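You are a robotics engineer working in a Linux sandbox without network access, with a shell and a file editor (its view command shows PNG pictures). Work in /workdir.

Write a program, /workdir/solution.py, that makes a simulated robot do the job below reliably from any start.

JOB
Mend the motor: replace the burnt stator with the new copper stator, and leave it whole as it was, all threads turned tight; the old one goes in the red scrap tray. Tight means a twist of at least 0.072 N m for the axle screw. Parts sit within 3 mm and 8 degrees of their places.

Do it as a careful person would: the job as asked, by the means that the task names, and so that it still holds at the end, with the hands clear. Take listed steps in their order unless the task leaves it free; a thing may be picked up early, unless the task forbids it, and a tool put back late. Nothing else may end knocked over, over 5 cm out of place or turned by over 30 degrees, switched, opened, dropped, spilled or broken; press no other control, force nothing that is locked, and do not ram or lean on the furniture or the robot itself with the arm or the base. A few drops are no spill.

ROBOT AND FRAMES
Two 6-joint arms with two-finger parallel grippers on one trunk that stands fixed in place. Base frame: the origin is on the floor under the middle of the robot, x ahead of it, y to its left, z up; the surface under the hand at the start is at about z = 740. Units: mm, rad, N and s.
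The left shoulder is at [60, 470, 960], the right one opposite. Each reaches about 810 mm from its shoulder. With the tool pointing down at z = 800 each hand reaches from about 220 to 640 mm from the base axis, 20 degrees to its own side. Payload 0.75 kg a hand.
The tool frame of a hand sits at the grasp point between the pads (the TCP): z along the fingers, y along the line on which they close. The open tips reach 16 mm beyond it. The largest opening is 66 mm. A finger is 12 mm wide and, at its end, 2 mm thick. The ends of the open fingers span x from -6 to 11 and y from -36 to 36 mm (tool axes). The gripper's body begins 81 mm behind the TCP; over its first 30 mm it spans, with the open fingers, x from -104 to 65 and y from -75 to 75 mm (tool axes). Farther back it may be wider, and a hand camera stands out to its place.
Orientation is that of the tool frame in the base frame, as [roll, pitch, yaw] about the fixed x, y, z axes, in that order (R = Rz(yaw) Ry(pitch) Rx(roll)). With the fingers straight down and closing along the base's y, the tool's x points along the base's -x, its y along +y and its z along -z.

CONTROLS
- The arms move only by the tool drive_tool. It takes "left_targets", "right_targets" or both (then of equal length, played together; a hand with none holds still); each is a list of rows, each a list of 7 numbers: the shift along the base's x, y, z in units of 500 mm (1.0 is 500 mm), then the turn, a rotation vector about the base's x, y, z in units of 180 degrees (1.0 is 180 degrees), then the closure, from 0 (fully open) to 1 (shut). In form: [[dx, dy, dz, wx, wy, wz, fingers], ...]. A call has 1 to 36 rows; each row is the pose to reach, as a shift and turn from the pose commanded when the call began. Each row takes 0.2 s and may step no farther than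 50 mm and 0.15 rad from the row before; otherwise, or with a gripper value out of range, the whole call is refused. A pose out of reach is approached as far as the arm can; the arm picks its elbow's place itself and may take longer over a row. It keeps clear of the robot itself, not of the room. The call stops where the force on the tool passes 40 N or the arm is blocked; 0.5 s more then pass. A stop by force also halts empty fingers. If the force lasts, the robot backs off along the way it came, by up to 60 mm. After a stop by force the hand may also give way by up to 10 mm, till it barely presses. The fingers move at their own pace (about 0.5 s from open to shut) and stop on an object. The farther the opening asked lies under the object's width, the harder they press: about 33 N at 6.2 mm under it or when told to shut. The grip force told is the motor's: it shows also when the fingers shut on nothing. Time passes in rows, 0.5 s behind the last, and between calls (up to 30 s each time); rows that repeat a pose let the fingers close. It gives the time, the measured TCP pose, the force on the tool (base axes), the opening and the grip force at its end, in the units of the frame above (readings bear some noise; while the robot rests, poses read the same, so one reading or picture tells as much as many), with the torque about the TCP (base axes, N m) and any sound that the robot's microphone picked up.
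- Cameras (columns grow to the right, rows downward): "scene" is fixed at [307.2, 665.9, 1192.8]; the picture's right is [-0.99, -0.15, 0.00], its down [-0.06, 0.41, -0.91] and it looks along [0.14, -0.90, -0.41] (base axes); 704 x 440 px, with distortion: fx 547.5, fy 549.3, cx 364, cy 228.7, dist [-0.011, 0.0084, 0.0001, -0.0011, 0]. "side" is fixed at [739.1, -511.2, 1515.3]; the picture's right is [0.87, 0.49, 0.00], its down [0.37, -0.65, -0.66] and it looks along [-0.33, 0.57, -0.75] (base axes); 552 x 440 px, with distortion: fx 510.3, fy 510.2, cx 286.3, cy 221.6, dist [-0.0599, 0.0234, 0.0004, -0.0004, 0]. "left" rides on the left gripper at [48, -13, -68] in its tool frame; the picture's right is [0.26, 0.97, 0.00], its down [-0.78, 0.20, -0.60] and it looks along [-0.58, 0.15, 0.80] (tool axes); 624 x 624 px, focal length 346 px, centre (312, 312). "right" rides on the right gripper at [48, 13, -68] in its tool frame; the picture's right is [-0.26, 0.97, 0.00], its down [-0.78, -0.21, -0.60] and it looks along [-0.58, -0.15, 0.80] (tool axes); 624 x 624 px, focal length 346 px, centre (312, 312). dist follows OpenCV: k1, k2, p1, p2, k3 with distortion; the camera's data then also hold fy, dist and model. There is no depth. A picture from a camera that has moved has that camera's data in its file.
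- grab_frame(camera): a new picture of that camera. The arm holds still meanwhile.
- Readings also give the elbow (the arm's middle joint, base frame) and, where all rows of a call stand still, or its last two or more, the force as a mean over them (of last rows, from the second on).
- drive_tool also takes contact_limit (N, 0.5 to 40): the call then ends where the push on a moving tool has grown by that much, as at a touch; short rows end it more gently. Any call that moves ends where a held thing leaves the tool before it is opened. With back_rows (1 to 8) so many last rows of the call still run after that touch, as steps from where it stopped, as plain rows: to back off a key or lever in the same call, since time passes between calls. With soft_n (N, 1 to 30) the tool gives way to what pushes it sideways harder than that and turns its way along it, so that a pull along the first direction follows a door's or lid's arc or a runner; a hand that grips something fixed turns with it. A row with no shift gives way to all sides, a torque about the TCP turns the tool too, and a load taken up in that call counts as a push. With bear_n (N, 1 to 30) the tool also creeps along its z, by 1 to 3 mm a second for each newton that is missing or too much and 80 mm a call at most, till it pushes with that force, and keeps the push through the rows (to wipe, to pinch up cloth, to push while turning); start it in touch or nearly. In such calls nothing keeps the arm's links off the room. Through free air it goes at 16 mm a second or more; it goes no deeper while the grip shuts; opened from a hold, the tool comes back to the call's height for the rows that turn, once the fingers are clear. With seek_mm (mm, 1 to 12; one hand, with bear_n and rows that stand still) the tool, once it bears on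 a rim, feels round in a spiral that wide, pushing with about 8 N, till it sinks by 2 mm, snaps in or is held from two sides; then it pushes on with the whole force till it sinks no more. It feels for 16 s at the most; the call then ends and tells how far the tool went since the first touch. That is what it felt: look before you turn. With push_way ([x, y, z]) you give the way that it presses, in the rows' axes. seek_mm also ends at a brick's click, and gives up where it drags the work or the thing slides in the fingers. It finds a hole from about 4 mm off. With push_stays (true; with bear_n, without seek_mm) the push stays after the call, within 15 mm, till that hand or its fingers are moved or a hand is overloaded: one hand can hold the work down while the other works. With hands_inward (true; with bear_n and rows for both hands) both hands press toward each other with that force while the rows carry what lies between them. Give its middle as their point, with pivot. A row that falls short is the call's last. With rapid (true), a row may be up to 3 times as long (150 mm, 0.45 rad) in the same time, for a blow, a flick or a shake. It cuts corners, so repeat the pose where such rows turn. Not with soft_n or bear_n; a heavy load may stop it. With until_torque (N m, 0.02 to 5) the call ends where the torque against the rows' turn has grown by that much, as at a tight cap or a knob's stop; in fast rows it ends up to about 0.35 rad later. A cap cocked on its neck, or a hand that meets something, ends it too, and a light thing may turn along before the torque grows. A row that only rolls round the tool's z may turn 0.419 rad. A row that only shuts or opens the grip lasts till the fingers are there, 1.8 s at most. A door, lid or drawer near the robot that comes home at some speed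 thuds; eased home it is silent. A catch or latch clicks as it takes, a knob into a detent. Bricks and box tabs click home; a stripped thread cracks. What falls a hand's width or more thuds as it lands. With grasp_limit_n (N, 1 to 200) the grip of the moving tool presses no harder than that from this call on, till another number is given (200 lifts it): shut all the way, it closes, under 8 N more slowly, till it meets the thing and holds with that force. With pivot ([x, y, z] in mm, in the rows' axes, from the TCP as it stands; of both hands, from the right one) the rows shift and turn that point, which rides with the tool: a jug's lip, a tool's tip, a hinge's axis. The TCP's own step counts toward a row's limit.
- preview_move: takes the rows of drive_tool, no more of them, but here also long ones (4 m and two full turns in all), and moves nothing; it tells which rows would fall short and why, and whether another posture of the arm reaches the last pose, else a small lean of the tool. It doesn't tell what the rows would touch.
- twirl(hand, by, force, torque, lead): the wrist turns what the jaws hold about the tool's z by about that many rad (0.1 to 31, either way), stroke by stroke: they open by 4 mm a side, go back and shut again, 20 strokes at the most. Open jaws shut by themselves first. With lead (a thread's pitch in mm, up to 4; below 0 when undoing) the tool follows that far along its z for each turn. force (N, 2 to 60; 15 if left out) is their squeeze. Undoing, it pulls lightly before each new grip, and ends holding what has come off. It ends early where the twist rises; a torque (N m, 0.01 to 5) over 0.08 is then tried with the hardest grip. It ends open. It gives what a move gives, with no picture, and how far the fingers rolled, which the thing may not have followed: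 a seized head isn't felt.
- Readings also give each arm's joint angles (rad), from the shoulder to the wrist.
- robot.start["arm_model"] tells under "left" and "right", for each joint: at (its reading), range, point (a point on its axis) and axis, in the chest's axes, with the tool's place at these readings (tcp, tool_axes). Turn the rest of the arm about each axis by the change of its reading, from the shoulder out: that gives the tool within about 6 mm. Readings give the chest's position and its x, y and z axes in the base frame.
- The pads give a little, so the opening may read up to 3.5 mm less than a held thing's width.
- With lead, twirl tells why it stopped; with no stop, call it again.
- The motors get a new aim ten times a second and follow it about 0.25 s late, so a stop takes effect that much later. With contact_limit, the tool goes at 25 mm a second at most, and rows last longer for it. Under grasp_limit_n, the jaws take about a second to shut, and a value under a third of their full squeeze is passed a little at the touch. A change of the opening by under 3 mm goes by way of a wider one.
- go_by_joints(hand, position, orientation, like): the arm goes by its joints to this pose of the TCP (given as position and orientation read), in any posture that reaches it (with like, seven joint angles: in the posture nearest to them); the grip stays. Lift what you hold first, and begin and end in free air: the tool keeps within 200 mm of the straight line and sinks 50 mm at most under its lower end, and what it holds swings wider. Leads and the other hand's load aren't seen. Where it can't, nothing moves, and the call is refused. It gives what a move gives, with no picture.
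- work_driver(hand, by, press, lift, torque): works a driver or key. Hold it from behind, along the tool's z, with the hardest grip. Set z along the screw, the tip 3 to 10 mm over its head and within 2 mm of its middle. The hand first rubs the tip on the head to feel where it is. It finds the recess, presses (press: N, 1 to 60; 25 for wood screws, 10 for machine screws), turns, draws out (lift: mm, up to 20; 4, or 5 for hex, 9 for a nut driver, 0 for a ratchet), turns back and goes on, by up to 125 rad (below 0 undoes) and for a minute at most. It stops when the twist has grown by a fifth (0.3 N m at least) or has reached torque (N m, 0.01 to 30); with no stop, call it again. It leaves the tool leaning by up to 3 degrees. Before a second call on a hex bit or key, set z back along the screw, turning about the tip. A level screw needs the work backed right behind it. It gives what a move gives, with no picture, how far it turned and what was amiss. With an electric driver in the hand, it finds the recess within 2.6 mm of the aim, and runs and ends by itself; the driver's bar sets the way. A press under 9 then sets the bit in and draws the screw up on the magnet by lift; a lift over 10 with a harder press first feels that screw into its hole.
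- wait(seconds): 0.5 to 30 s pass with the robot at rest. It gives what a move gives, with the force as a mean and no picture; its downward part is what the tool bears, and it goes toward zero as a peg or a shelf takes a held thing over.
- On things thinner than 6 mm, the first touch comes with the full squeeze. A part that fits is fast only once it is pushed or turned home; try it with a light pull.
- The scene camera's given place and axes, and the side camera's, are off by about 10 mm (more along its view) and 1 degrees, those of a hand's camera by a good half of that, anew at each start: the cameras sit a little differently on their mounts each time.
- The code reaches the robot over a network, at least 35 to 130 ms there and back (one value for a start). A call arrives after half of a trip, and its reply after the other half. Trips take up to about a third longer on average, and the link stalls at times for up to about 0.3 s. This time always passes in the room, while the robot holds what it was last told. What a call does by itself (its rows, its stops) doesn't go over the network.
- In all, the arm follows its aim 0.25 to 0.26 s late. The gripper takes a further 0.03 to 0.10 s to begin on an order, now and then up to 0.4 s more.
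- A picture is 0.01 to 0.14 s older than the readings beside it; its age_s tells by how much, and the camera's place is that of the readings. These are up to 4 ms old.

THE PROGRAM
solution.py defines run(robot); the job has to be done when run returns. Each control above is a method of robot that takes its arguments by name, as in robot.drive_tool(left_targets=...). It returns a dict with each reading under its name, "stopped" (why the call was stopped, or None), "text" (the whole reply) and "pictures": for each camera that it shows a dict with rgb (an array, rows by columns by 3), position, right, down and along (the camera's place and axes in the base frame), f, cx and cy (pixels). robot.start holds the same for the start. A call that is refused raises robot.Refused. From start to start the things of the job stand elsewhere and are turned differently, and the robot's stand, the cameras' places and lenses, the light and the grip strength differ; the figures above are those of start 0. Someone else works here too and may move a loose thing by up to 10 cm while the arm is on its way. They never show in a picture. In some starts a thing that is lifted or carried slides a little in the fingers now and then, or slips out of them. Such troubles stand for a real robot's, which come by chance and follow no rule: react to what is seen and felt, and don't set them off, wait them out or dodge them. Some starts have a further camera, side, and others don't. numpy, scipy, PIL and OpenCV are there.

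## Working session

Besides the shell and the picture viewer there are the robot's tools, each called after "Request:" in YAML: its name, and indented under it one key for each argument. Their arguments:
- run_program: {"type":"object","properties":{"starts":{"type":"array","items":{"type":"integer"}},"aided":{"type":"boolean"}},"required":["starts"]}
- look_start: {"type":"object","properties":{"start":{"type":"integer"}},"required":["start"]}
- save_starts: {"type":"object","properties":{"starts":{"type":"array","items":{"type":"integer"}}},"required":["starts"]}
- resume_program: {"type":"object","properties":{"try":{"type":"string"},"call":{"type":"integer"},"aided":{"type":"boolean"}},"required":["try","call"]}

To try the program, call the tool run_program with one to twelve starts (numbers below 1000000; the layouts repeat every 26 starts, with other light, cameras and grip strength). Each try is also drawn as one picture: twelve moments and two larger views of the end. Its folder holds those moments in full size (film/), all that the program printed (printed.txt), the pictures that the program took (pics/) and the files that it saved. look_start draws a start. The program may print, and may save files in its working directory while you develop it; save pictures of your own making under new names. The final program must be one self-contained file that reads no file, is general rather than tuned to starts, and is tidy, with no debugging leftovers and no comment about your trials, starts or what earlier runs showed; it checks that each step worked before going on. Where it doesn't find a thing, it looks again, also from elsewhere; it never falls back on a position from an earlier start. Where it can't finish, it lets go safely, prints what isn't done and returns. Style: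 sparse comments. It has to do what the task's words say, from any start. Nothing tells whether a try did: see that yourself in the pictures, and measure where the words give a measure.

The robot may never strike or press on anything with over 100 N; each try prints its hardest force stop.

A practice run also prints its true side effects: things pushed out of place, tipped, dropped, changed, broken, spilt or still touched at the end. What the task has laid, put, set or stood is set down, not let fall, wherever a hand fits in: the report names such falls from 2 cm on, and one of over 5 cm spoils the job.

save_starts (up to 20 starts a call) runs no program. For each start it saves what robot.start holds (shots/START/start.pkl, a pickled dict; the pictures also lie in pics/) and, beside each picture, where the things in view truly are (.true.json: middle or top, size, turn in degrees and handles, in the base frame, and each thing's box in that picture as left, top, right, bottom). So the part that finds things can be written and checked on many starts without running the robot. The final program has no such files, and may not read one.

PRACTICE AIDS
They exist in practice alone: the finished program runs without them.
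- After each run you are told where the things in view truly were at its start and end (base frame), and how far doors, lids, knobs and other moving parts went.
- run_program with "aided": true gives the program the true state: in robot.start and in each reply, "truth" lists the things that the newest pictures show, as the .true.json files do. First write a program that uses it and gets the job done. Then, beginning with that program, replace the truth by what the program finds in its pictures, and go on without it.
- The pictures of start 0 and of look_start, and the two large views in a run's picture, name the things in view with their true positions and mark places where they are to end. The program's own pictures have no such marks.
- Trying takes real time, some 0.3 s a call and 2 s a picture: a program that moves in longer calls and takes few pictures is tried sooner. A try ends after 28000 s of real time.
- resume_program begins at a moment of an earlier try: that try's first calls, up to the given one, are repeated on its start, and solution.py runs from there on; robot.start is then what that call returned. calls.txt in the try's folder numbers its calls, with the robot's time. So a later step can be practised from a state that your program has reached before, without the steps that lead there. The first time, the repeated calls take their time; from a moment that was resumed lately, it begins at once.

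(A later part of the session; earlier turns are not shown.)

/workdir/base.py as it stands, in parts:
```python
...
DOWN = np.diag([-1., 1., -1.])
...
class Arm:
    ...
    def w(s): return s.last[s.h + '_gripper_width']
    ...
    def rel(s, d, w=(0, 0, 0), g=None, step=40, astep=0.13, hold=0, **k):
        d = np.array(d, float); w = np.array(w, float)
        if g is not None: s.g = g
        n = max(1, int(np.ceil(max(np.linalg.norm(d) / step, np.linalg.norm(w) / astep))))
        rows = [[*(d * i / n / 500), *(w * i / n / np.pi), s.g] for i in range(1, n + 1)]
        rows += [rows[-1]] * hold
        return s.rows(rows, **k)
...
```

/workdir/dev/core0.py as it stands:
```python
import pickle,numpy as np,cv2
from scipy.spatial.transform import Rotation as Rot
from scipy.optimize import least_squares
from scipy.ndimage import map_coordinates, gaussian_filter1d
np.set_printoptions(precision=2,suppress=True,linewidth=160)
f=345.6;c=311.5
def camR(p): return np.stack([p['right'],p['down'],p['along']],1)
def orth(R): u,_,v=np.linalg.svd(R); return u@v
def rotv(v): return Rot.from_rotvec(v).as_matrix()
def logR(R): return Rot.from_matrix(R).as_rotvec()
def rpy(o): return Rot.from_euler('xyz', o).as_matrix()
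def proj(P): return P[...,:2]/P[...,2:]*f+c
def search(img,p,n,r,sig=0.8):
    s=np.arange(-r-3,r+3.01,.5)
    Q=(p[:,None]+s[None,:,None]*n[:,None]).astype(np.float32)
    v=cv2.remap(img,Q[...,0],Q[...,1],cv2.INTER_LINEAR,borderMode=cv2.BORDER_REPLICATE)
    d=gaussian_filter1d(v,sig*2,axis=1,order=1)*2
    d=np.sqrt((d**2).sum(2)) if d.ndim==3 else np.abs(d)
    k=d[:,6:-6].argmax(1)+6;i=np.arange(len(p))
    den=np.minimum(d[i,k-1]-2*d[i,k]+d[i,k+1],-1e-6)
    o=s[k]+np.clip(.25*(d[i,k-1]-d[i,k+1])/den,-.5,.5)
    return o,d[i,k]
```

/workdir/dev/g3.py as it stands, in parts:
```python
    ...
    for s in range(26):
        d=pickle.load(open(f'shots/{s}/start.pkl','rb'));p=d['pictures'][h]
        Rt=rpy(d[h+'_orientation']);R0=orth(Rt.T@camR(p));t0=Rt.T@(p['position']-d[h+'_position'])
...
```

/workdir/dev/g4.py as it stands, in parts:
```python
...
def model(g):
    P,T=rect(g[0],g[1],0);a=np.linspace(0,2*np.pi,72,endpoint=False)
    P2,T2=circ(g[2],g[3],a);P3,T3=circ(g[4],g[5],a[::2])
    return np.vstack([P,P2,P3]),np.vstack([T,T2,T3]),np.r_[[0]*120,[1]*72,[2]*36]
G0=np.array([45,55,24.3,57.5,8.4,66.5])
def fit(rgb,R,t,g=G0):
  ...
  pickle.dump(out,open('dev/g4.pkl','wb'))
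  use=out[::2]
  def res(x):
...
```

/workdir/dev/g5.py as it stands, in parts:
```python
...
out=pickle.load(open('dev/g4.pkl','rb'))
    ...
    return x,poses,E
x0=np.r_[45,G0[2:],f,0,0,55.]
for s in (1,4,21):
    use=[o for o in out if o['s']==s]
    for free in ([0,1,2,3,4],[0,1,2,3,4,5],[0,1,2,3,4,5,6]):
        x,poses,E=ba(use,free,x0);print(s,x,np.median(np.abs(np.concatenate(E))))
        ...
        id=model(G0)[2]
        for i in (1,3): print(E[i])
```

View /workdir/m.png

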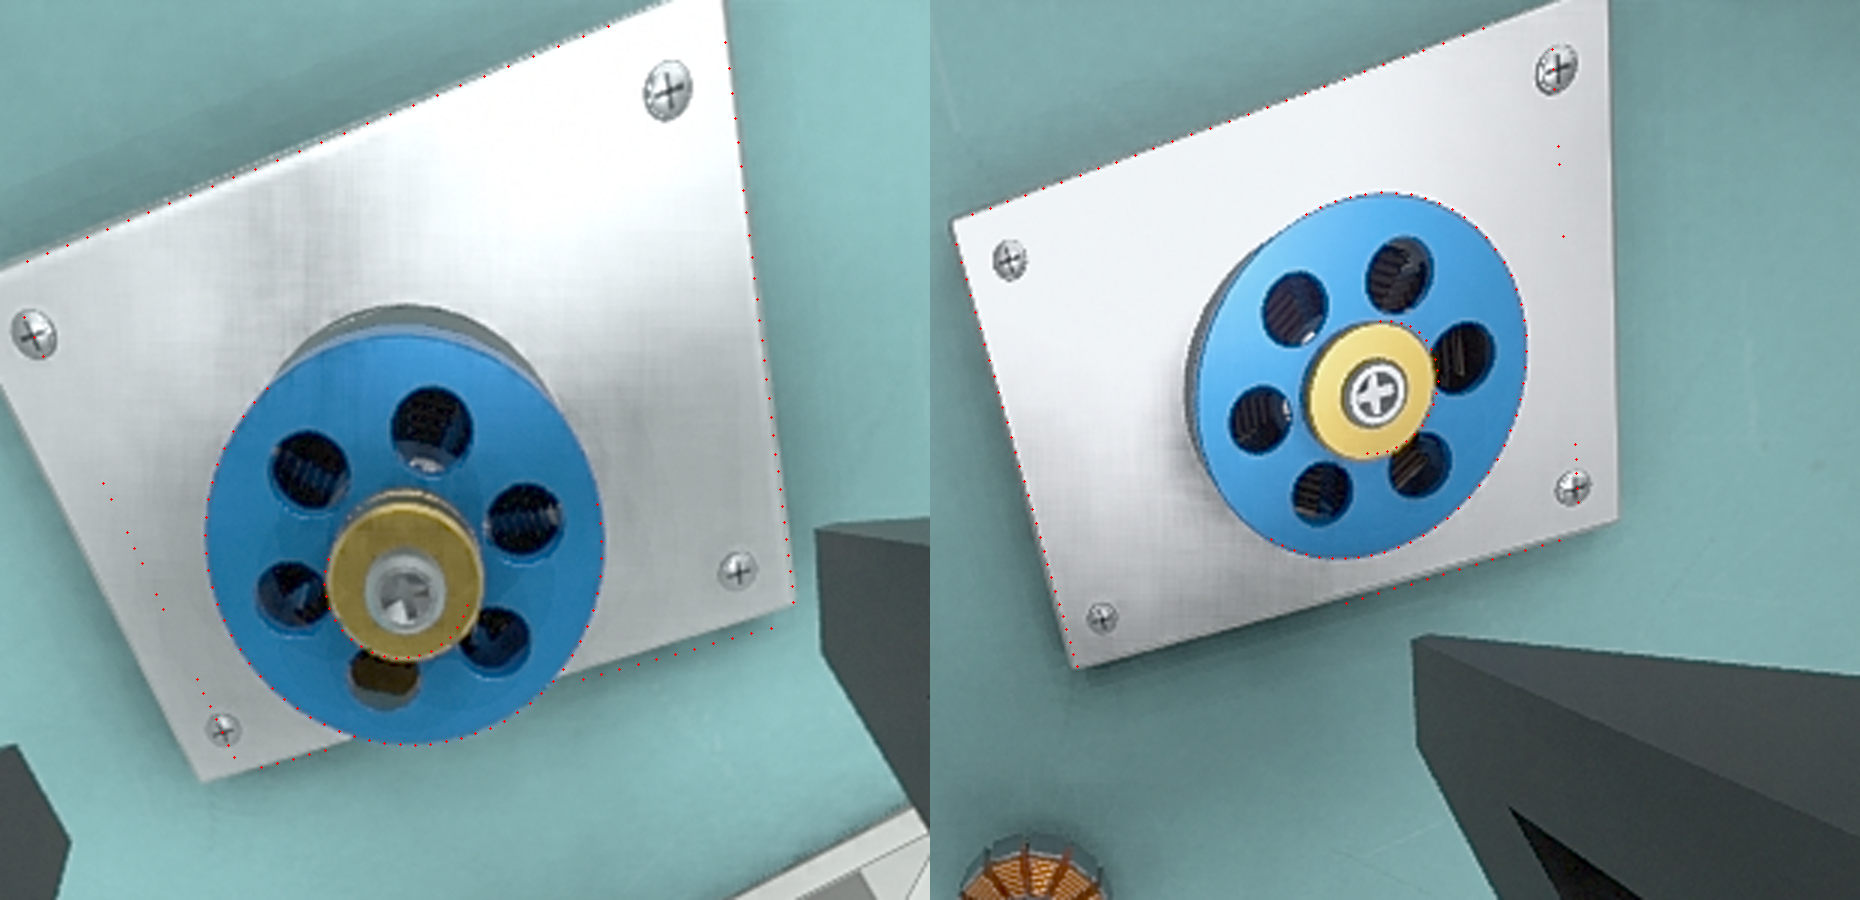

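```bash
cd /workdir; sed -i 's/G0=np.array(\[45,55,/G0=np.array([45,61,/' dev/g4.py; python3 - <<'E'
s=open('dev/g4.py').read(); s=s[:s.index('  use=out[::2]')]; open('dev/g4.py','w').write(s)
s=open('dev/g5.py').read().replace('f,0,0,55.]','f,0,0,61.]').replace('([0,1,2,3,4],[0,1,2,3,4,5],[0,1,2,3,4,5,6])','([8,1,2,3,4],[8,1,2,3,4,5],[8,1,2,3,4,5,6])').replace('for i in (1,3)','for i in (1,)'); open('dev/g5.py','w').write(s)
E
python3 dev/g4.py; python3 dev/g5.py
```

```text
[0.23 0.56 0.53 0.29 0.41 0.55 0.33 0.24 0.34 0.62 0.25 0.22 0.37 0.3  0.24 0.71 0.15 0.34 0.1  0.3  0.39 0.25 0.41 0.18 0.42 0.42 0.35 0.39 0.34 0.43 0.35
 0.45 0.49 0.42 0.64 0.58 0.34 0.66 0.35 0.29 0.39 0.49 0.3  0.22 0.25 0.47 0.31 0.51 0.32 0.2  0.3  0.48 0.17 0.33 0.11 0.32 0.29 0.14 0.31 0.25 0.5  0.41
 0.3  0.35 0.45 0.32 0.4  0.4  0.49 0.38 0.42 0.38 0.23 0.42 0.37 0.3  0.32 0.4  0.35 0.24 0.23 0.34 0.37 0.16 0.41 0.22 0.28 0.48 0.12 0.31 0.09 0.23 0.26
 0.33 0.24 0.22 0.49 0.36 0.2  0.33 0.32 0.33 0.38 0.28 0.26 0.33 0.33 0.27]
1 [ 45.    24.46  59.4    8.95  68.7  345.6    0.     0.    60.18] 0.16988864637468631
1 [ 45.    24.75  58.27   9.09  67.47 353.85   0.     0.    60.04] 0.17495834454778886
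1 [ 45.    24.99  57.95   9.19  67.19 359.42   0.01   0.    60.07] 0.17268745022396675
4 [ 45.    24.53  59.22   8.98  68.67 345.6    0.     0.    60.27] 0.17723604506068247
4 [ 45.    24.74  58.39   9.07  67.82 352.3    0.     0.    60.1 ] 0.1772682901947255
4 [ 45.    25.08  57.94   9.21  67.46 360.55   0.02   0.    60.15] 0.17655305778303415
[ 0.47  0.16  0.08  0.16  0.14  0.17 -0.04 -0.22 -0.2  -0.23 -0.2  -0.09 -0.14 -0.25 -0.16  0.01 -0.05  0.46 -0.11  0.04 -0.22 -0.17  0.04 -0.32 -0.36 -0.08
  0.14 -0.4   0.42  0.76  0.69  0.95  0.95  0.86  0.76  0.66  0.56  0.46  0.36  0.26  0.16  0.06 -0.04 -0.14 -0.25 -0.4  -0.71 -0.67 -0.55 -0.61 -0.23 -0.5
 -0.13 -0.26  0.03  0.01 -0.21  0.04  0.27  0.08 -0.02 -0.03 -0.03  0.01  0.1   0.15  0.16  0.15  0.01  0.26  0.13  0.18  0.75  0.43  0.56  0.66  0.63  0.56
  0.53  0.58  0.59  0.48  0.52  0.37  0.21  0.4   0.12 -0.03 -0.57 -0.07 -0.19 -0.21 -0.19 -0.42 -0.37 -0.35 -0.38 -0.47 -0.45 -0.41 -0.02  0.19 -0.12 -0.34
  0.13  0.09  0.03 -0.36 -0.21 -0.43  0.01 -0.28 -0.35 -0.24 -0.26 -0.34 -0.39 -0.18  0.03  0.25  0.47  0.69  0.91  0.21 -0.06 -0.31 -0.33 -0.24 -0.37 -0.23
 -0.02  0.01 -0.05 -0.13  0.07  0.03  0.08  0.13  0.22  0.04  0.23  0.03  0.12  0.26  0.24  0.09  0.05 -0.06  0.16  0.13  0.16  0.06 -0.38 -0.17 -0.49 -0.66
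 -0.76 -0.71 -0.28  1.01 -0.52 -0.14 -0.12 -0.01  0.41 -0.02 -0.11  0.57  0.14 -0.08 -0.05 -0.09]
21 [ 45.    24.58  58.95   9.01  68.19 345.6    0.     0.    60.18] 0.14276738905923037
21 [ 45.    24.84  57.96   9.13  67.12 352.93   0.     0.    60.13] 0.14269565137081958
21 [ 45.    25.13  57.47   9.25  66.67 361.02   0.02   0.    60.14] 0.1455798307867038
```

```bash
cd /workdir; cat > dev/g6.py <<'E'
from core0 import *
from g4 import *
out=pickle.load(open('dev/g4.pkl','rb'))
# x: a,b,rho | r,z,rho | r,z,rho | f
def r1(x,R,t,d):
    P,T,id=model([x[0]-x[2],x[1]-x[2],x[3]-x[5],x[4]-x[5],x[6]-x[8],x[7]-x[8]]);P[id==0,2]-=x[2];rho=x[[2,5,8]][id]
    V=P-t;N=np.cross(V,T);N/=np.linalg.norm(N,axis=1,keepdims=True);P=P+rho[:,None]*N
    X=(P-t)@R;u=X[:,:2]/X[:,2:]
    return ((u*x[9]+c-d['q'])*d['n']).sum(1)[d['ok']]
def ba(use,free,x0):
    poses=[(d['R'],d['t']) for d in use];x=x0.copy()
    for it in range(8):
        H=np.zeros((len(free),)*2);b=np.zeros(len(free));K=[];E=[]
        for (R,t),d in zip(poses,use):
            e=r1(x,R,t,d);w=1/(1+(e/.3)**2);E.append(e)
            A=np.stack([(r1(x+1e-4*np.eye(len(x))[j],R,t,d)-e)/1e-4 for j in free],1)
            B=np.stack([(r1(x,rotv(1e-5*v[:3])@R,t+1e-5*v[3:],d)-e)/1e-5 for v in np.eye(6)],1)
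            BB=np.linalg.inv(B.T@(B*w[:,None]));AB=A.T@(B*w[:,None]);H+=A.T@(A*w[:,None])-AB@BB@AB.T;b+=A.T@(w*e)-AB@BB@(B.T@(w*e));K.append((BB,AB,B.T@(w*e)))
        dx=-np.linalg.solve(H,b);x[free]+=dx
        for i,(BB,AB,be) in enumerate(K):
            y=-BB@(be+AB.T@dx);poses[i]=(rotv(y[:3])@poses[i][0],poses[i][1]+y[3:])
    return x,poses,E
x0=np.r_[45,60,.5,24.5,58,.5,8.6,67,.5,f]
for free in ([0,2,3,4,5,6,7,8,9],[0,2,3,4,5,6,7,8]):
    x,poses,E=ba(out,free,x0);print(x,np.median(np.abs(np.concatenate(E))))
for d,(R,t) in zip(out,poses): d['R'],d['t']=R,t
pickle.dump(out,open('dev/g6.pkl','wb'))
E
sed -i 's/G0=np.array(\[45,61,.*/G0=np.array([45,60.2,24.5,59.2,9,68.5])/' dev/g4.py; python3 dev/g4.py; python3 dev/g6.py
cat > dev/g7.py <<'E'
from core0 import *
import g3
out=pickle.load(open('dev/g6.pkl','rb'))
for s in (1,4,21):
    L=pickle.load(open(f'runs/005_start{s}/log.pkl','rb'));O=[o for o in out if o['s']==s]
    o=O[1];Rt=rpy(o['read']['right_orientation']);R0=Rt.T@o['R0'];t0=Rt.T@(o['t0']+o['m']-o['read']['right_position'])
    F=[g3.fit(L[i]['pic']['rgb'],66,R0,t0) for i in range(6)]
    Rc=orth(sum(x[0] for x in F));tc=np.median([x[1] for x in F],0);print('cam',tc,np.std([x[1] for x in F],0))
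    for o in O:
        o['Rt']=o['R']@Rc.T;o['pt']=o['t']-o['Rt']@tc+o['m'];Rt=rpy(o['read']['right_orientation'])
        if s!=21: print(o['tag'],o['pt']-o['read']['right_position'],np.degrees(logR(o['Rt']@Rt.T)),o['read']['right_joint angles'] if o['tag'][0]!='p' else '')
pickle.dump(out,open('dev/g7.pkl','wb'))
E
python3 dev/g7.py
```

```text
[0.19 0.18 0.26 0.22 0.23 0.26 0.2  0.11 0.15 0.24 0.21 0.18 0.18 0.2  0.19 0.21 0.08 0.24 0.07 0.15 0.11 0.12 0.18 0.23 0.24 0.16 0.18 0.14 0.11 0.17 0.15
 0.16 0.18 0.17 0.14 0.15 0.19 0.3  0.25 0.17 0.24 0.28 0.15 0.1  0.3  0.26 0.2  0.24 0.22 0.15 0.16 0.26 0.1  0.18 0.05 0.17 0.1  0.09 0.14 0.23 0.27 0.25
 0.14 0.23 0.17 0.27 0.19 0.24 0.27 0.26 0.3  0.25 0.19 0.13 0.22 0.28 0.2  0.13 0.22 0.19 0.23 0.12 0.22 0.23 0.23 0.12 0.17 0.18 0.08 0.11 0.07 0.15 0.1
 0.1  0.15 0.25 0.28 0.1  0.12 0.11 0.1  0.11 0.21 0.15 0.15 0.11 0.13 0.1 ]
[ 45.05  60.    -2.43  24.9   60.61   0.26   9.26  69.02  -1.13 351.03] 0.1443252562614125
[ 45.    60.    -7.12  24.75  64.09  -0.64   9.2   73.16  -1.17 345.6 ] 0.1421840611428964
cam [ 37.16  10.51 -53.73] [0.01 0.01 0.01]
hi [-3.51  3.36 11.34] [-0.94 -1.71  2.75] [0.675, 0.59, 0.0, 1.035, -0.005, 1.524, 0.667]
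r0 [-3.77  3.61  9.05] [-0.74 -1.51  3.24] [0.667, 0.654, 0.0, 1.22, -0.002, 1.258, 0.667]
r1 [-3.21  1.27  9.21] [-1.19 -1.59  3.17] [0.661, 0.654, 0.0, 1.23, 0.01, 1.251, -0.033]
r2 [-0.56 -0.11  9.18] [-1.53 -1.8   3.1 ] [0.658, 0.663, 0.0, 1.213, 0.017, 1.276, -0.738]
r3 [-3.12  1.02  8.98] [-1.22 -1.52  3.22] [0.658, 0.665, 0.0, 1.222, 0.014, 1.262, -0.047]
r4 [-3.75  3.54  8.98] [-0.8  -1.53  3.2 ] [0.661, 0.663, 0.0, 1.229, 0.0, 1.255, 0.665]
r5 [-2.86  6.03  9.11] [-0.46 -1.65  3.25] [0.667, 0.663, 0.0, 1.225, -0.01, 1.264, 1.372]
r6 [-0.39  7.22  9.01] [-0.35 -1.97  3.24] [0.67, 0.663, 0.0, 1.213, -0.021, 1.278, 2.079]
r7 [-2.76  6.3   9.27] [-0.41 -1.65  3.23] [0.67, 0.665, 0.0, 1.216, -0.014, 1.267, 1.384]
r8 [-3.8   3.49  9.06] [-0.69 -1.45  3.29] [0.665, 0.663, 0.0, 1.23, 0.0, 1.251, 0.675]
p0 [-2.88  1.62  9.77] [-1.1  -1.33  2.91] 
p1 [-3.48  5.03  9.04] [-0.54 -1.87  2.81] 
p2 [-3.58  1.94 10.75] [-1.05 -1.52  2.75] 
p3 [-3.47  2.6   9.74] [-0.71 -1.31  3.41] 
p4 [-4.45  1.83  9.73] [-1.03 -1.98  2.78] 
p5 [-3.52  3.7   9.31] [-0.88 -1.67  3.16] 
p6 [-4.54  4.78 10.22] [-0.46 -2.02  2.85] 
p7 [-3.56  2.6   9.34] [-1.09 -1.42  3.72] 
p8 [-4.01  6.06 10.63] [-0.14 -1.65  2.59] 
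p9 [-4.09  4.65  8.9 ] [-0.78 -1.89  3.4 ] 
p10 [-3.55  2.78  8.31] [-0.98 -1.62  3.43] 
p11 [-3.23  3.19 10.03] [-0.4  -1.37  2.84] 
p12 [-2.62  3.08  9.74] [-0.68 -1.3   2.44] 
p13 [-3.18  2.18  9.96] [-1.   -1.58  2.8 ] 
b0 [-3.37  3.93  9.35] [-0.94 -1.58  3.08] [0.654, 0.675, 0.0, 1.141, -0.007, 1.297, 0.66]
b1 [-4.21  3.7   8.98] [-0.75 -1.66  3.31] [0.681, 0.646, 0.0, 1.229, -0.007, 1.262, 0.677]
b2 [-4.4   3.71  9.05] [-0.75 -1.6   3.34] [0.707, 0.592, 0.0, 1.323, -0.007, 1.22, 0.705]
b3 [-4.02  3.73  9.36] [-0.79 -1.68  3.3 ] [0.681, 0.618, 0.0, 1.243, -0.007, 1.251, 0.688]
b4 [-3.78  4.21  9.36] [-0.71 -1.51  2.88] [0.712, 0.665, 0.0, 1.159, -0.007, 1.29, 0.71]
b5 [-4.1   3.87  9.28] [-0.66 -1.59  3.41] [0.682, 0.651, 0.0, 1.223, -0.009, 1.262, 0.686]
b6 [-3.99  3.23  9.05] [-0.82 -1.5   3.3 ] [0.649, 0.606, 0.0, 1.302, -0.009, 1.23, 0.654]
b7 [-3.8   3.77  9.47] [-0.78 -1.7   3.29] [0.682, 0.616, 0.0, 1.246, -0.009, 1.251, 0.679]
b8 [-3.9   3.8   9.87] [-0.82 -1.75  3.2 ] [0.682, 0.618, 0.0, 1.208, -0.009, 1.306, 0.679]
b9 [-4.36  3.67  9.34] [-0.84 -1.76  3.26] [0.682, 0.618, 0.0, 1.227, -0.009, 1.265, 0.679]
b10 [-4.01  3.91  9.06] [-0.73 -1.67  3.24] [0.682, 0.642, 0.0, 1.255, -0.009, 1.213, 0.681]
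b11 [-3.85  3.67  9.27] [-0.72 -1.55  3.24] [0.682, 0.642, 0.0, 1.241, -0.009, 1.251, 0.681]
cam [ 33.29  12.46 -63.71] [0.02 0.03 0.01]
hi [-3.95  0.63 11.9 ] [ 1.21  0.99 -2.05] [0.534, 0.648, 0.0, 0.937, 0.0, 1.564, 0.531]
r0 [-4.41  1.02  9.9 ] [ 1.25  1.13 -2.3 ] [0.536, 0.703, 0.0, 1.131, 0.0, 1.302, 0.532]
r1 [-3.81 -1.47  9.88] [ 0.71  1.01 -2.34] [0.534, 0.707, 0.0, 1.136, 0.01, 1.304, -0.164]
r2 [-1.65 -2.65  9.63] [ 0.34  0.86 -2.36] [0.529, 0.719, 0.0, 1.117, 0.021, 1.321, -0.873]
r3 [-3.53 -1.27  9.79] [ 0.66  1.07 -2.46] [0.531, 0.719, 0.0, 1.127, 0.01, 1.302, -0.169]
r4 [-4.39  0.91  9.97] [ 1.35  1.14 -2.34] [0.536, 0.719, 0.0, 1.136, -0.002, 1.293, 0.538]
r5 [-3.53  3.42  9.87] [ 1.53  0.88 -2.22] [0.543, 0.719, 0.0, 1.133, -0.016, 1.302, 1.246]
r6 [-0.89  4.32  9.59] [ 1.64  0.55 -2.34] [0.545, 0.719, 0.0, 1.117, -0.021, 1.325, 1.95]
r7 [-3.59  3.55  9.82] [ 1.63  0.93 -2.17] [0.545, 0.719, 0.0, 1.131, -0.017, 1.299, 1.251]
r8 [-4.15  0.94  9.72] [ 1.34  1.16 -2.26] [0.539, 0.719, 0.0, 1.136, -0.002, 1.293, 0.543]
p0 [-4.68 -0.96  9.94] [ 0.67  0.84 -2.36] 
p1 [-3.53  2.72 11.29] [ 1.43  1.14 -2.12] 
p2 [-4.25 -1.33 11.64] [ 0.72  0.62 -2.18] 
p3 [-4.63  0.25  9.61] [ 1.01  0.94 -2.22] 
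p4 [-3.97  0.12 11.9 ] [ 1.21  1.24 -2.2 ] 
p5 [-3.84  0.82  9.52] [ 1.43  1.15 -2.25] 
p6 [-4.12  0.95 11.72] [ 1.27  0.93 -2.22] 
p7 [-4.49  0.44  9.86] [ 1.34  0.99 -2.22] 
p8 [-5.27  2.73 12.3 ] [ 1.33  1.02 -2.02] 
p9 [-3.97  1.99  9.13] [ 1.59  0.92 -2.28] 
p10 [-3.68  0.17  8.74] [ 1.17  1.14 -2.29] 
p11 [-4.07 -0.37 11.37] [ 1.16  1.12 -2.31] 
p12 [-3.84  0.12 10.76] [ 1.23  1.44 -2.  ] 
p13 [-4.72  0.99 11.04] [ 1.07  1.19 -1.79] 
b0 [-4.05  1.09  9.9 ] [ 1.29  1.21 -2.19] [0.531, 0.759, 0.0, 1.037, -0.005, 1.344, 0.527]
b1 [-5.05  0.76  9.31] [ 1.31  1.21 -2.28] [0.546, 0.724, 0.0, 1.138, -0.005, 1.302, 0.543]
b2 [-4.87  0.73  9.03] [ 1.25  1.26 -2.32] [0.569, 0.665, 0.0, 1.243, -0.005, 1.255, 0.564]
b3 [-4.15  1.01  9.62] [ 1.28  1.15 -2.4 ] [0.55, 0.695, 0.0, 1.15, -0.005, 1.295, 0.552]
b4 [-4.15  1.32  9.95] [ 1.34  1.23 -2.32] [0.583, 0.74, 0.0, 1.072, -0.005, 1.33, 0.576]
b5 [-4.6   0.95  9.85] [ 1.37  1.2  -2.3 ] [0.55, 0.73, 0.0, 1.134, -0.005, 1.3, 0.553]
b6 [-4.9   0.62  9.29] [ 1.17  1.11 -2.42] [0.518, 0.691, 0.0, 1.203, -0.005, 1.271, 0.52]
b7 [-4.22  0.83  9.83] [ 1.31  1.16 -2.32] [0.552, 0.691, 0.0, 1.161, -0.005, 1.286, 0.545]
b8 [-4.44  0.9  10.27] [ 1.27  1.11 -2.2 ] [0.552, 0.693, 0.0, 1.122, -0.005, 1.344, 0.546]
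b9 [-4.19  1.04  9.72] [ 1.32  1.1  -2.37] [0.552, 0.693, 0.0, 1.14, -0.005, 1.302, 0.546]
b10 [-4.38  1.15  9.46] [ 1.29  1.14 -2.41] [0.552, 0.716, 0.0, 1.169, -0.005, 1.25, 0.548]
b11 [-4.81  1.14  9.86] [ 1.26  1.15 -2.35] [0.552, 0.716, 0.0, 1.162, -0.005, 1.288, 0.548]
cam [ 43.39  13.39 -66.9 ] [0.01 0.03 0.01]
```

```bash
cd /workdir; sed -i 's/G0=np.array(\[45,60.2.*/G0=np.array([44.1,59.0,24.05,58,8.8,67.1])/' dev/g4.py; python3 dev/g4.py >/dev/null; sed -i 's/g6.pkl/g4.pkl/; s/if s!=21: print/if o["tag"] in ("hi","r0"): print/' dev/g7.py; python3 dev/g7.py; cat > dev/kin.py <<'E'
from core0 import *
class Kin:
    def __init__(s,m):
        k=[0,1,3,4,5,6];s.at=np.array(m['at'])[k];s.pt=np.array(m['point'])[k]+[0,0,960];s.ax=np.array(m['axis'])[k];s.ax/=np.linalg.norm(s.ax,axis=1,keepdims=True)
        s.tcp=np.array(m['tcp'])+[0,0,960];s.R=orth(np.array(m['tool_axes']).T)
    def fk(s,q):
        R=np.eye(3);t=np.zeros(3);A=[];P=[]
        for j in range(6):
            A.append(R@s.ax[j]);P.append(R@s.pt[j]+t);Q=rotv(s.ax[j]*(q[j]-s.at[j]));t=t+R@(s.pt[j]-Q@s.pt[j]);R=R@Q
        p=R@s.tcp+t;A=np.array(A);J=np.vstack([np.cross(A,p-np.array(P)).T,A.T]);return p,R@s.R,J
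    def ik(s,p,R,q):
        q=np.array(q,float)
        for i in range(8):
            p0,R0,J=s.fk(q);q+=np.linalg.solve(J,np.r_[p-p0,logR(R@R0.T)])
        return q
def qs(r,h='right'): return np.array(r[h+'_joint angles'])[[0,1,3,4,5,6]]
E
cat > dev/g8.py <<'E'
from kin import *
out=pickle.load(open('dev/g7.pkl','rb'))
K={s:Kin(pickle.load(open(f'shots/{s}/start.pkl','rb'))['arm_model']['right']) for s in (1,4,21)}
for o in out:
    r=o['read'];o['p']=np.array(r['right_position']);o['Rr']=rpy(r['right_orientation']);o['J']=K[o['s']].fk(qs(r))[2]
e=np.array([K[o['s']].fk(qs(o['read']))[0]-o['p'] for o in out]);print('fk',e.mean(0),e.std(0))
def res(x):
    E=[]
    for o in out:
        i=(1,4,21).index(o['s']);d=o['J']@x[6+6*i:12+6*i]
        E.append(np.r_[o['pt']-o['Rt']@x[:3]-o['p']-d[:3], 150*(logR(o['Rt']@rotv(x[3:6]).T@o['Rr'].T)-d[3:])])
    return np.array(E)
z=least_squares(lambda x:np.r_[res(x).ravel(),x[5]*1e4],np.zeros(24));print(z.x[:3],np.degrees(z.x[3:6]));print(np.degrees(z.x[6:]).reshape(3,6));print(res(z.x).std(0))
E
python3 dev/g8.py
```

```text
cam [ 37.16  10.51 -53.73] [0.01 0.01 0.01]
hi [-3.11  3.36  0.41] [-1.02 -1.81  2.75] [0.675, 0.59, 0.0, 1.035, -0.005, 1.524, 0.667]
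r0 [-2.48  3.65 -0.76] [-0.99 -1.3   3.22] [0.667, 0.654, 0.0, 1.22, -0.002, 1.258, 0.667]
cam [ 33.29  12.46 -63.71] [0.02 0.03 0.01]
hi [-3.42  0.38  0.16] [ 1.23  0.93 -2.1 ] [0.534, 0.648, 0.0, 0.937, 0.0, 1.564, 0.531]
r0 [-3.52  0.83 -0.19] [ 1.15  1.15 -2.46] [0.536, 0.703, 0.0, 1.131, 0.0, 1.302, 0.532]
cam [ 43.39  13.39 -66.9 ] [0.01 0.03 0.01]
hi [-6.75  7.08  0.9 ] [ 3.92  0.35 -3.47] [0.867, 0.754, 0.0, 0.757, 0.002, 1.635, 0.866]
r0 [-6.23  6.8   0.11] [ 3.86  0.33 -3.82] [0.871, 0.791, 0.0, 0.963, 0.0, 1.375, 0.871]
fk [-0.04  0.01 -0.  ] [0.31 0.3  0.37]
[3.   0.43 3.52] [-0.06  0.5   0.  ]
[[ 1.13 -0.68  0.58 -2.24 -1.1  -1.46]
 [-0.43 -0.36 -0.01  1.27  0.28  1.59]
 [-0.15 -2.7   4.18  2.31 -4.69  3.39]]
[1.29 1.59 3.01 1.29 1.01 0.39]
```

```bash
cd /workdir; cat >> dev/g8.py <<'E'
z=least_squares(lambda x:np.r_[res(x).ravel(),x[5]*1e4],np.zeros(24),loss='cauchy',f_scale=.7);print(z.x[:3],np.degrees(z.x[3:6]));print(np.degrees(z.x[6:]).reshape(3,6));E=res(z.x);print(1.48*np.median(np.abs(E),0))
for o,e in zip(out,E):
    if np.abs(e).max()>1.5: print(o['s'],o['tag'],e,o['e'])
def res2(x):
    E=[]
    for o in out:
        if o['tag'][0]!='r': continue
        i=(1,4,21).index(o['s']);d=x[6+6*i:12+6*i]
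        E.append(np.r_[o['pt']-o['Rt']@x[:3]-o['p']-d[:3], 150*(logR(o['Rt']@rotv(x[3:6]).T@o['Rr'].T)-d[3:])])
    return np.array(E)
z=least_squares(lambda x:np.r_[res2(x).ravel(),x[5]*1e4,x[2]],np.zeros(24),loss='cauchy',f_scale=.7);print(z.x[:3],np.degrees(z.x[3:6]),1.48*np.median(np.abs(res2(z.x)),0))
E
python3 dev/g8.py | tail -n +7
```

```text
[3.21 0.03 2.04] [-0.18  0.3  -0.  ]
[[ 1.15 -0.35  0.31 -2.25 -0.94 -1.43]
 [-0.4  -0.03 -0.33  1.26  0.48  1.64]
 [-0.18 -1.9   3.03  2.42 -3.93  3.33]]
[0.53 0.41 0.59 0.35 0.41 0.41]
4 p2 [ 0.06 -1.74  0.65 -0.33 -0.64  0.08] 0.20605983567883998
4 p13 [-1.2   1.53  0.98 -0.12  0.26  0.73] 0.22787014182587945
21 p2 [-1.41 -2.63  0.63  0.66  0.15  0.06] 0.2268319165639685
21 p6 [ 3.71  5.65 18.67  8.52 -6.29 -0.47] 0.0735652808692093
21 p7 [-11.36 -13.21 -20.51  -7.1    5.89   0.01] 0.09848590326863688
21 p8 [-0.73 -1.68 -1.46  0.04 -0.08  0.01] 0.07329640376359184
21 p9 [ 0.96  2.38  1.61  0.48 -0.55 -0.04] 0.12680728276980177
21 p10 [ 1.53  2.33  0.93  0.3  -0.52 -0.05] 0.10283594759525394
21 p12 [ 3.43  4.63 13.71  5.98 -4.03 -0.63] 0.14272059343923282
21 p13 [-3.54 -3.57 -4.63 -1.97  0.47 -0.07] 0.257800052746601
[ 3.29 -0.02 -0.02] [-0.14  0.35 -0.  ] [0.48 0.19 0.47 0.28 0.41 0.33]
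```

```bash
cd /workdir; sed -n '2,$p' dev/kin.py > kin_part.py; cat > e4.py <<'E'
def orth(R): u,_,v=np.linalg.svd(R); return u@v
def run(robot):
    a = Arm(robot, 'right'); K = Kin(robot.start['arm_model']['right'])
    st = dict(p=K.tcp.copy(), R=K.R.copy(), q=K.at.copy()); D = []
    def goq(qq, tag, n=None, hold=0):
        p, R, _ = K.fk(qq)
        r = a.rel(p - st['p'], logR(R @ st['R'].T), hold=hold); st.update(p=p, R=R, q=qq.copy())
        D.append(dict(tag=tag, qc=qq.copy(), r={k: v for k, v in r.items() if k.startswith('right') or k in ('t', 'chest position')}))
    rng = np.random.default_rng(1)
    for c in ([465, -150, 870], [560, -200, 870], [380, -30, 860]):
        q0 = K.ik(np.array(c, float), DOWN, st['q']); goq(q0, 'c')
        if c[0] == 465:
            q = q0.copy()
            for sg in (1, -1):
                for i in range(26):
                    q += sg * np.array([.0012, .0015, .0015, .002, .002, .002]) * [1, 1, -1, 1, 1, 1]; goq(q, 'ramp')
        for i in range(22):
            goq(q0 + rng.uniform(-1, 1, 6) * (.035 if i % 2 else .02), 'rand')
        for i in range(2):
            r = robot.wait(seconds=2); D.append(dict(tag='wait', qc=st['q'].copy(), r={k: v for k, v in r.items() if k.startswith('right') or k in ('t', 'chest position')}))
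    pickle.dump(D, open('log.pkl', 'wb'))
E
cat base.py kin_part.py e4.py > solution.py
```

```text
(no output)
```

Request:
run_program:
  starts: [1,4]

```text
start 1: the program ran to its end; ended at 115 s after 127 calls; force stops 1, the hardest at 40 N; side effects: none; picture: runs/006_start1/film.png
truly, at the start (base frame, mm): copper stator middle [356.0, -189.0, 749.0], turned 160.0 degrees; ball bearing middle [465.0, -150.0, 798.0], turned -90.0 degrees; rotor bell middle [465.0, -150.0, 792.0], turned -90.0 degrees; brass cup washer middle [465.0, -150.0, 812.0], turned -90.0 degrees; axle screw middle [465.0, -150.0, 811.0], turned -90.0 degrees; burnt stator middle [465.0, -150.0, 784.0], turned -90.0 degrees; scrap top [340.0, 75.0, 744.0], turned -105.0 degrees; yellow screwdriver middle [381.0, -322.0, 824.0], turned -113.0 degrees; red scrap tray middle [340.0, 75.0, 756.0], turned -105.0 degrees; screwdriver holder middle [389.0, -303.0, 768.0], turned -113.0 degrees; stator holder middle [480.0, 65.0, 749.0], turned -90.0 degrees; motor leaflet middle [764.0, -214.0, 873.0], turned -79.0 degrees
truly, at the end (base frame, mm): copper stator middle [356.0, -189.0, 749.0], turned 160.0 degrees; ball bearing middle [465.0, -150.0, 798.0], turned -90.0 degrees; rotor bell middle [465.0, -150.0, 792.0], turned -90.0 degrees; brass cup washer middle [465.0, -150.0, 812.0], turned -90.0 degrees; axle screw middle [465.0, -150.0, 811.0], turned -90.0 degrees; burnt stator middle [465.0, -150.0, 784.0], turned -90.0 degrees; scrap top [340.0, 75.0, 744.0], turned -105.0 degrees; stator holder middle [480.0, 65.0, 749.0], turned -90.0 degrees; red scrap tray middle [340.0, 75.0, 756.0], turned -105.0 degrees; yellow screwdriver middle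 [381.0, -322.0, 824.0], turned -113.0 degrees; screwdriver holder middle [389.0, -303.0, 768.0], turned -113.0 degrees; motor leaflet middle [764.0, -214.0, 873.0], turned -79.0 degrees

start 4: the program ran to its end; ended at 123 s after 127 calls; force stops 0; side effects: none; picture: runs/006_start4/film.png
truly, at the start (base frame, mm): copper stator middle [389.0, -235.0, 749.0], turned -105.0 degrees; rotor bell middle [515.0, -200.0, 792.0], turned -90.0 degrees; brass cup washer middle [515.0, -200.0, 812.0], turned -90.0 degrees; scrap top [396.0, 90.0, 744.0], turned -111.0 degrees; yellow screwdriver middle [495.0, -416.0, 824.0], turned -123.0 degrees; screwdriver holder middle [506.0, -399.0, 768.0], turned -123.0 degrees; red scrap tray middle [396.0, 90.0, 756.0], turned -111.0 degrees; stator holder middle [530.0, 15.0, 749.0], turned -90.0 degrees; motor leaflet middle [760.0, -281.0, 873.0], turned -74.0 degrees
truly, at the end (base frame, mm): copper stator middle [389.0, -235.0, 749.0], turned -105.0 degrees; rotor bell middle [515.0, -200.0, 792.0], turned -90.0 degrees; brass cup washer middle [515.0, -200.0, 812.0], turned -90.0 degrees; scrap top [396.0, 90.0, 744.0], turned -111.0 degrees; red scrap tray middle [396.0, 90.0, 756.0], turned -111.0 degrees; stator holder middle [530.0, 15.0, 749.0], turned -90.0 degrees; yellow screwdriver middle [495.0, -416.0, 824.0], turned -123.0 degrees; screwdriver holder middle [506.0, -399.0, 768.0], turned -123.0 degrees; motor leaflet middle [760.0, -281.0, 873.0], turned -74.0 degrees
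```

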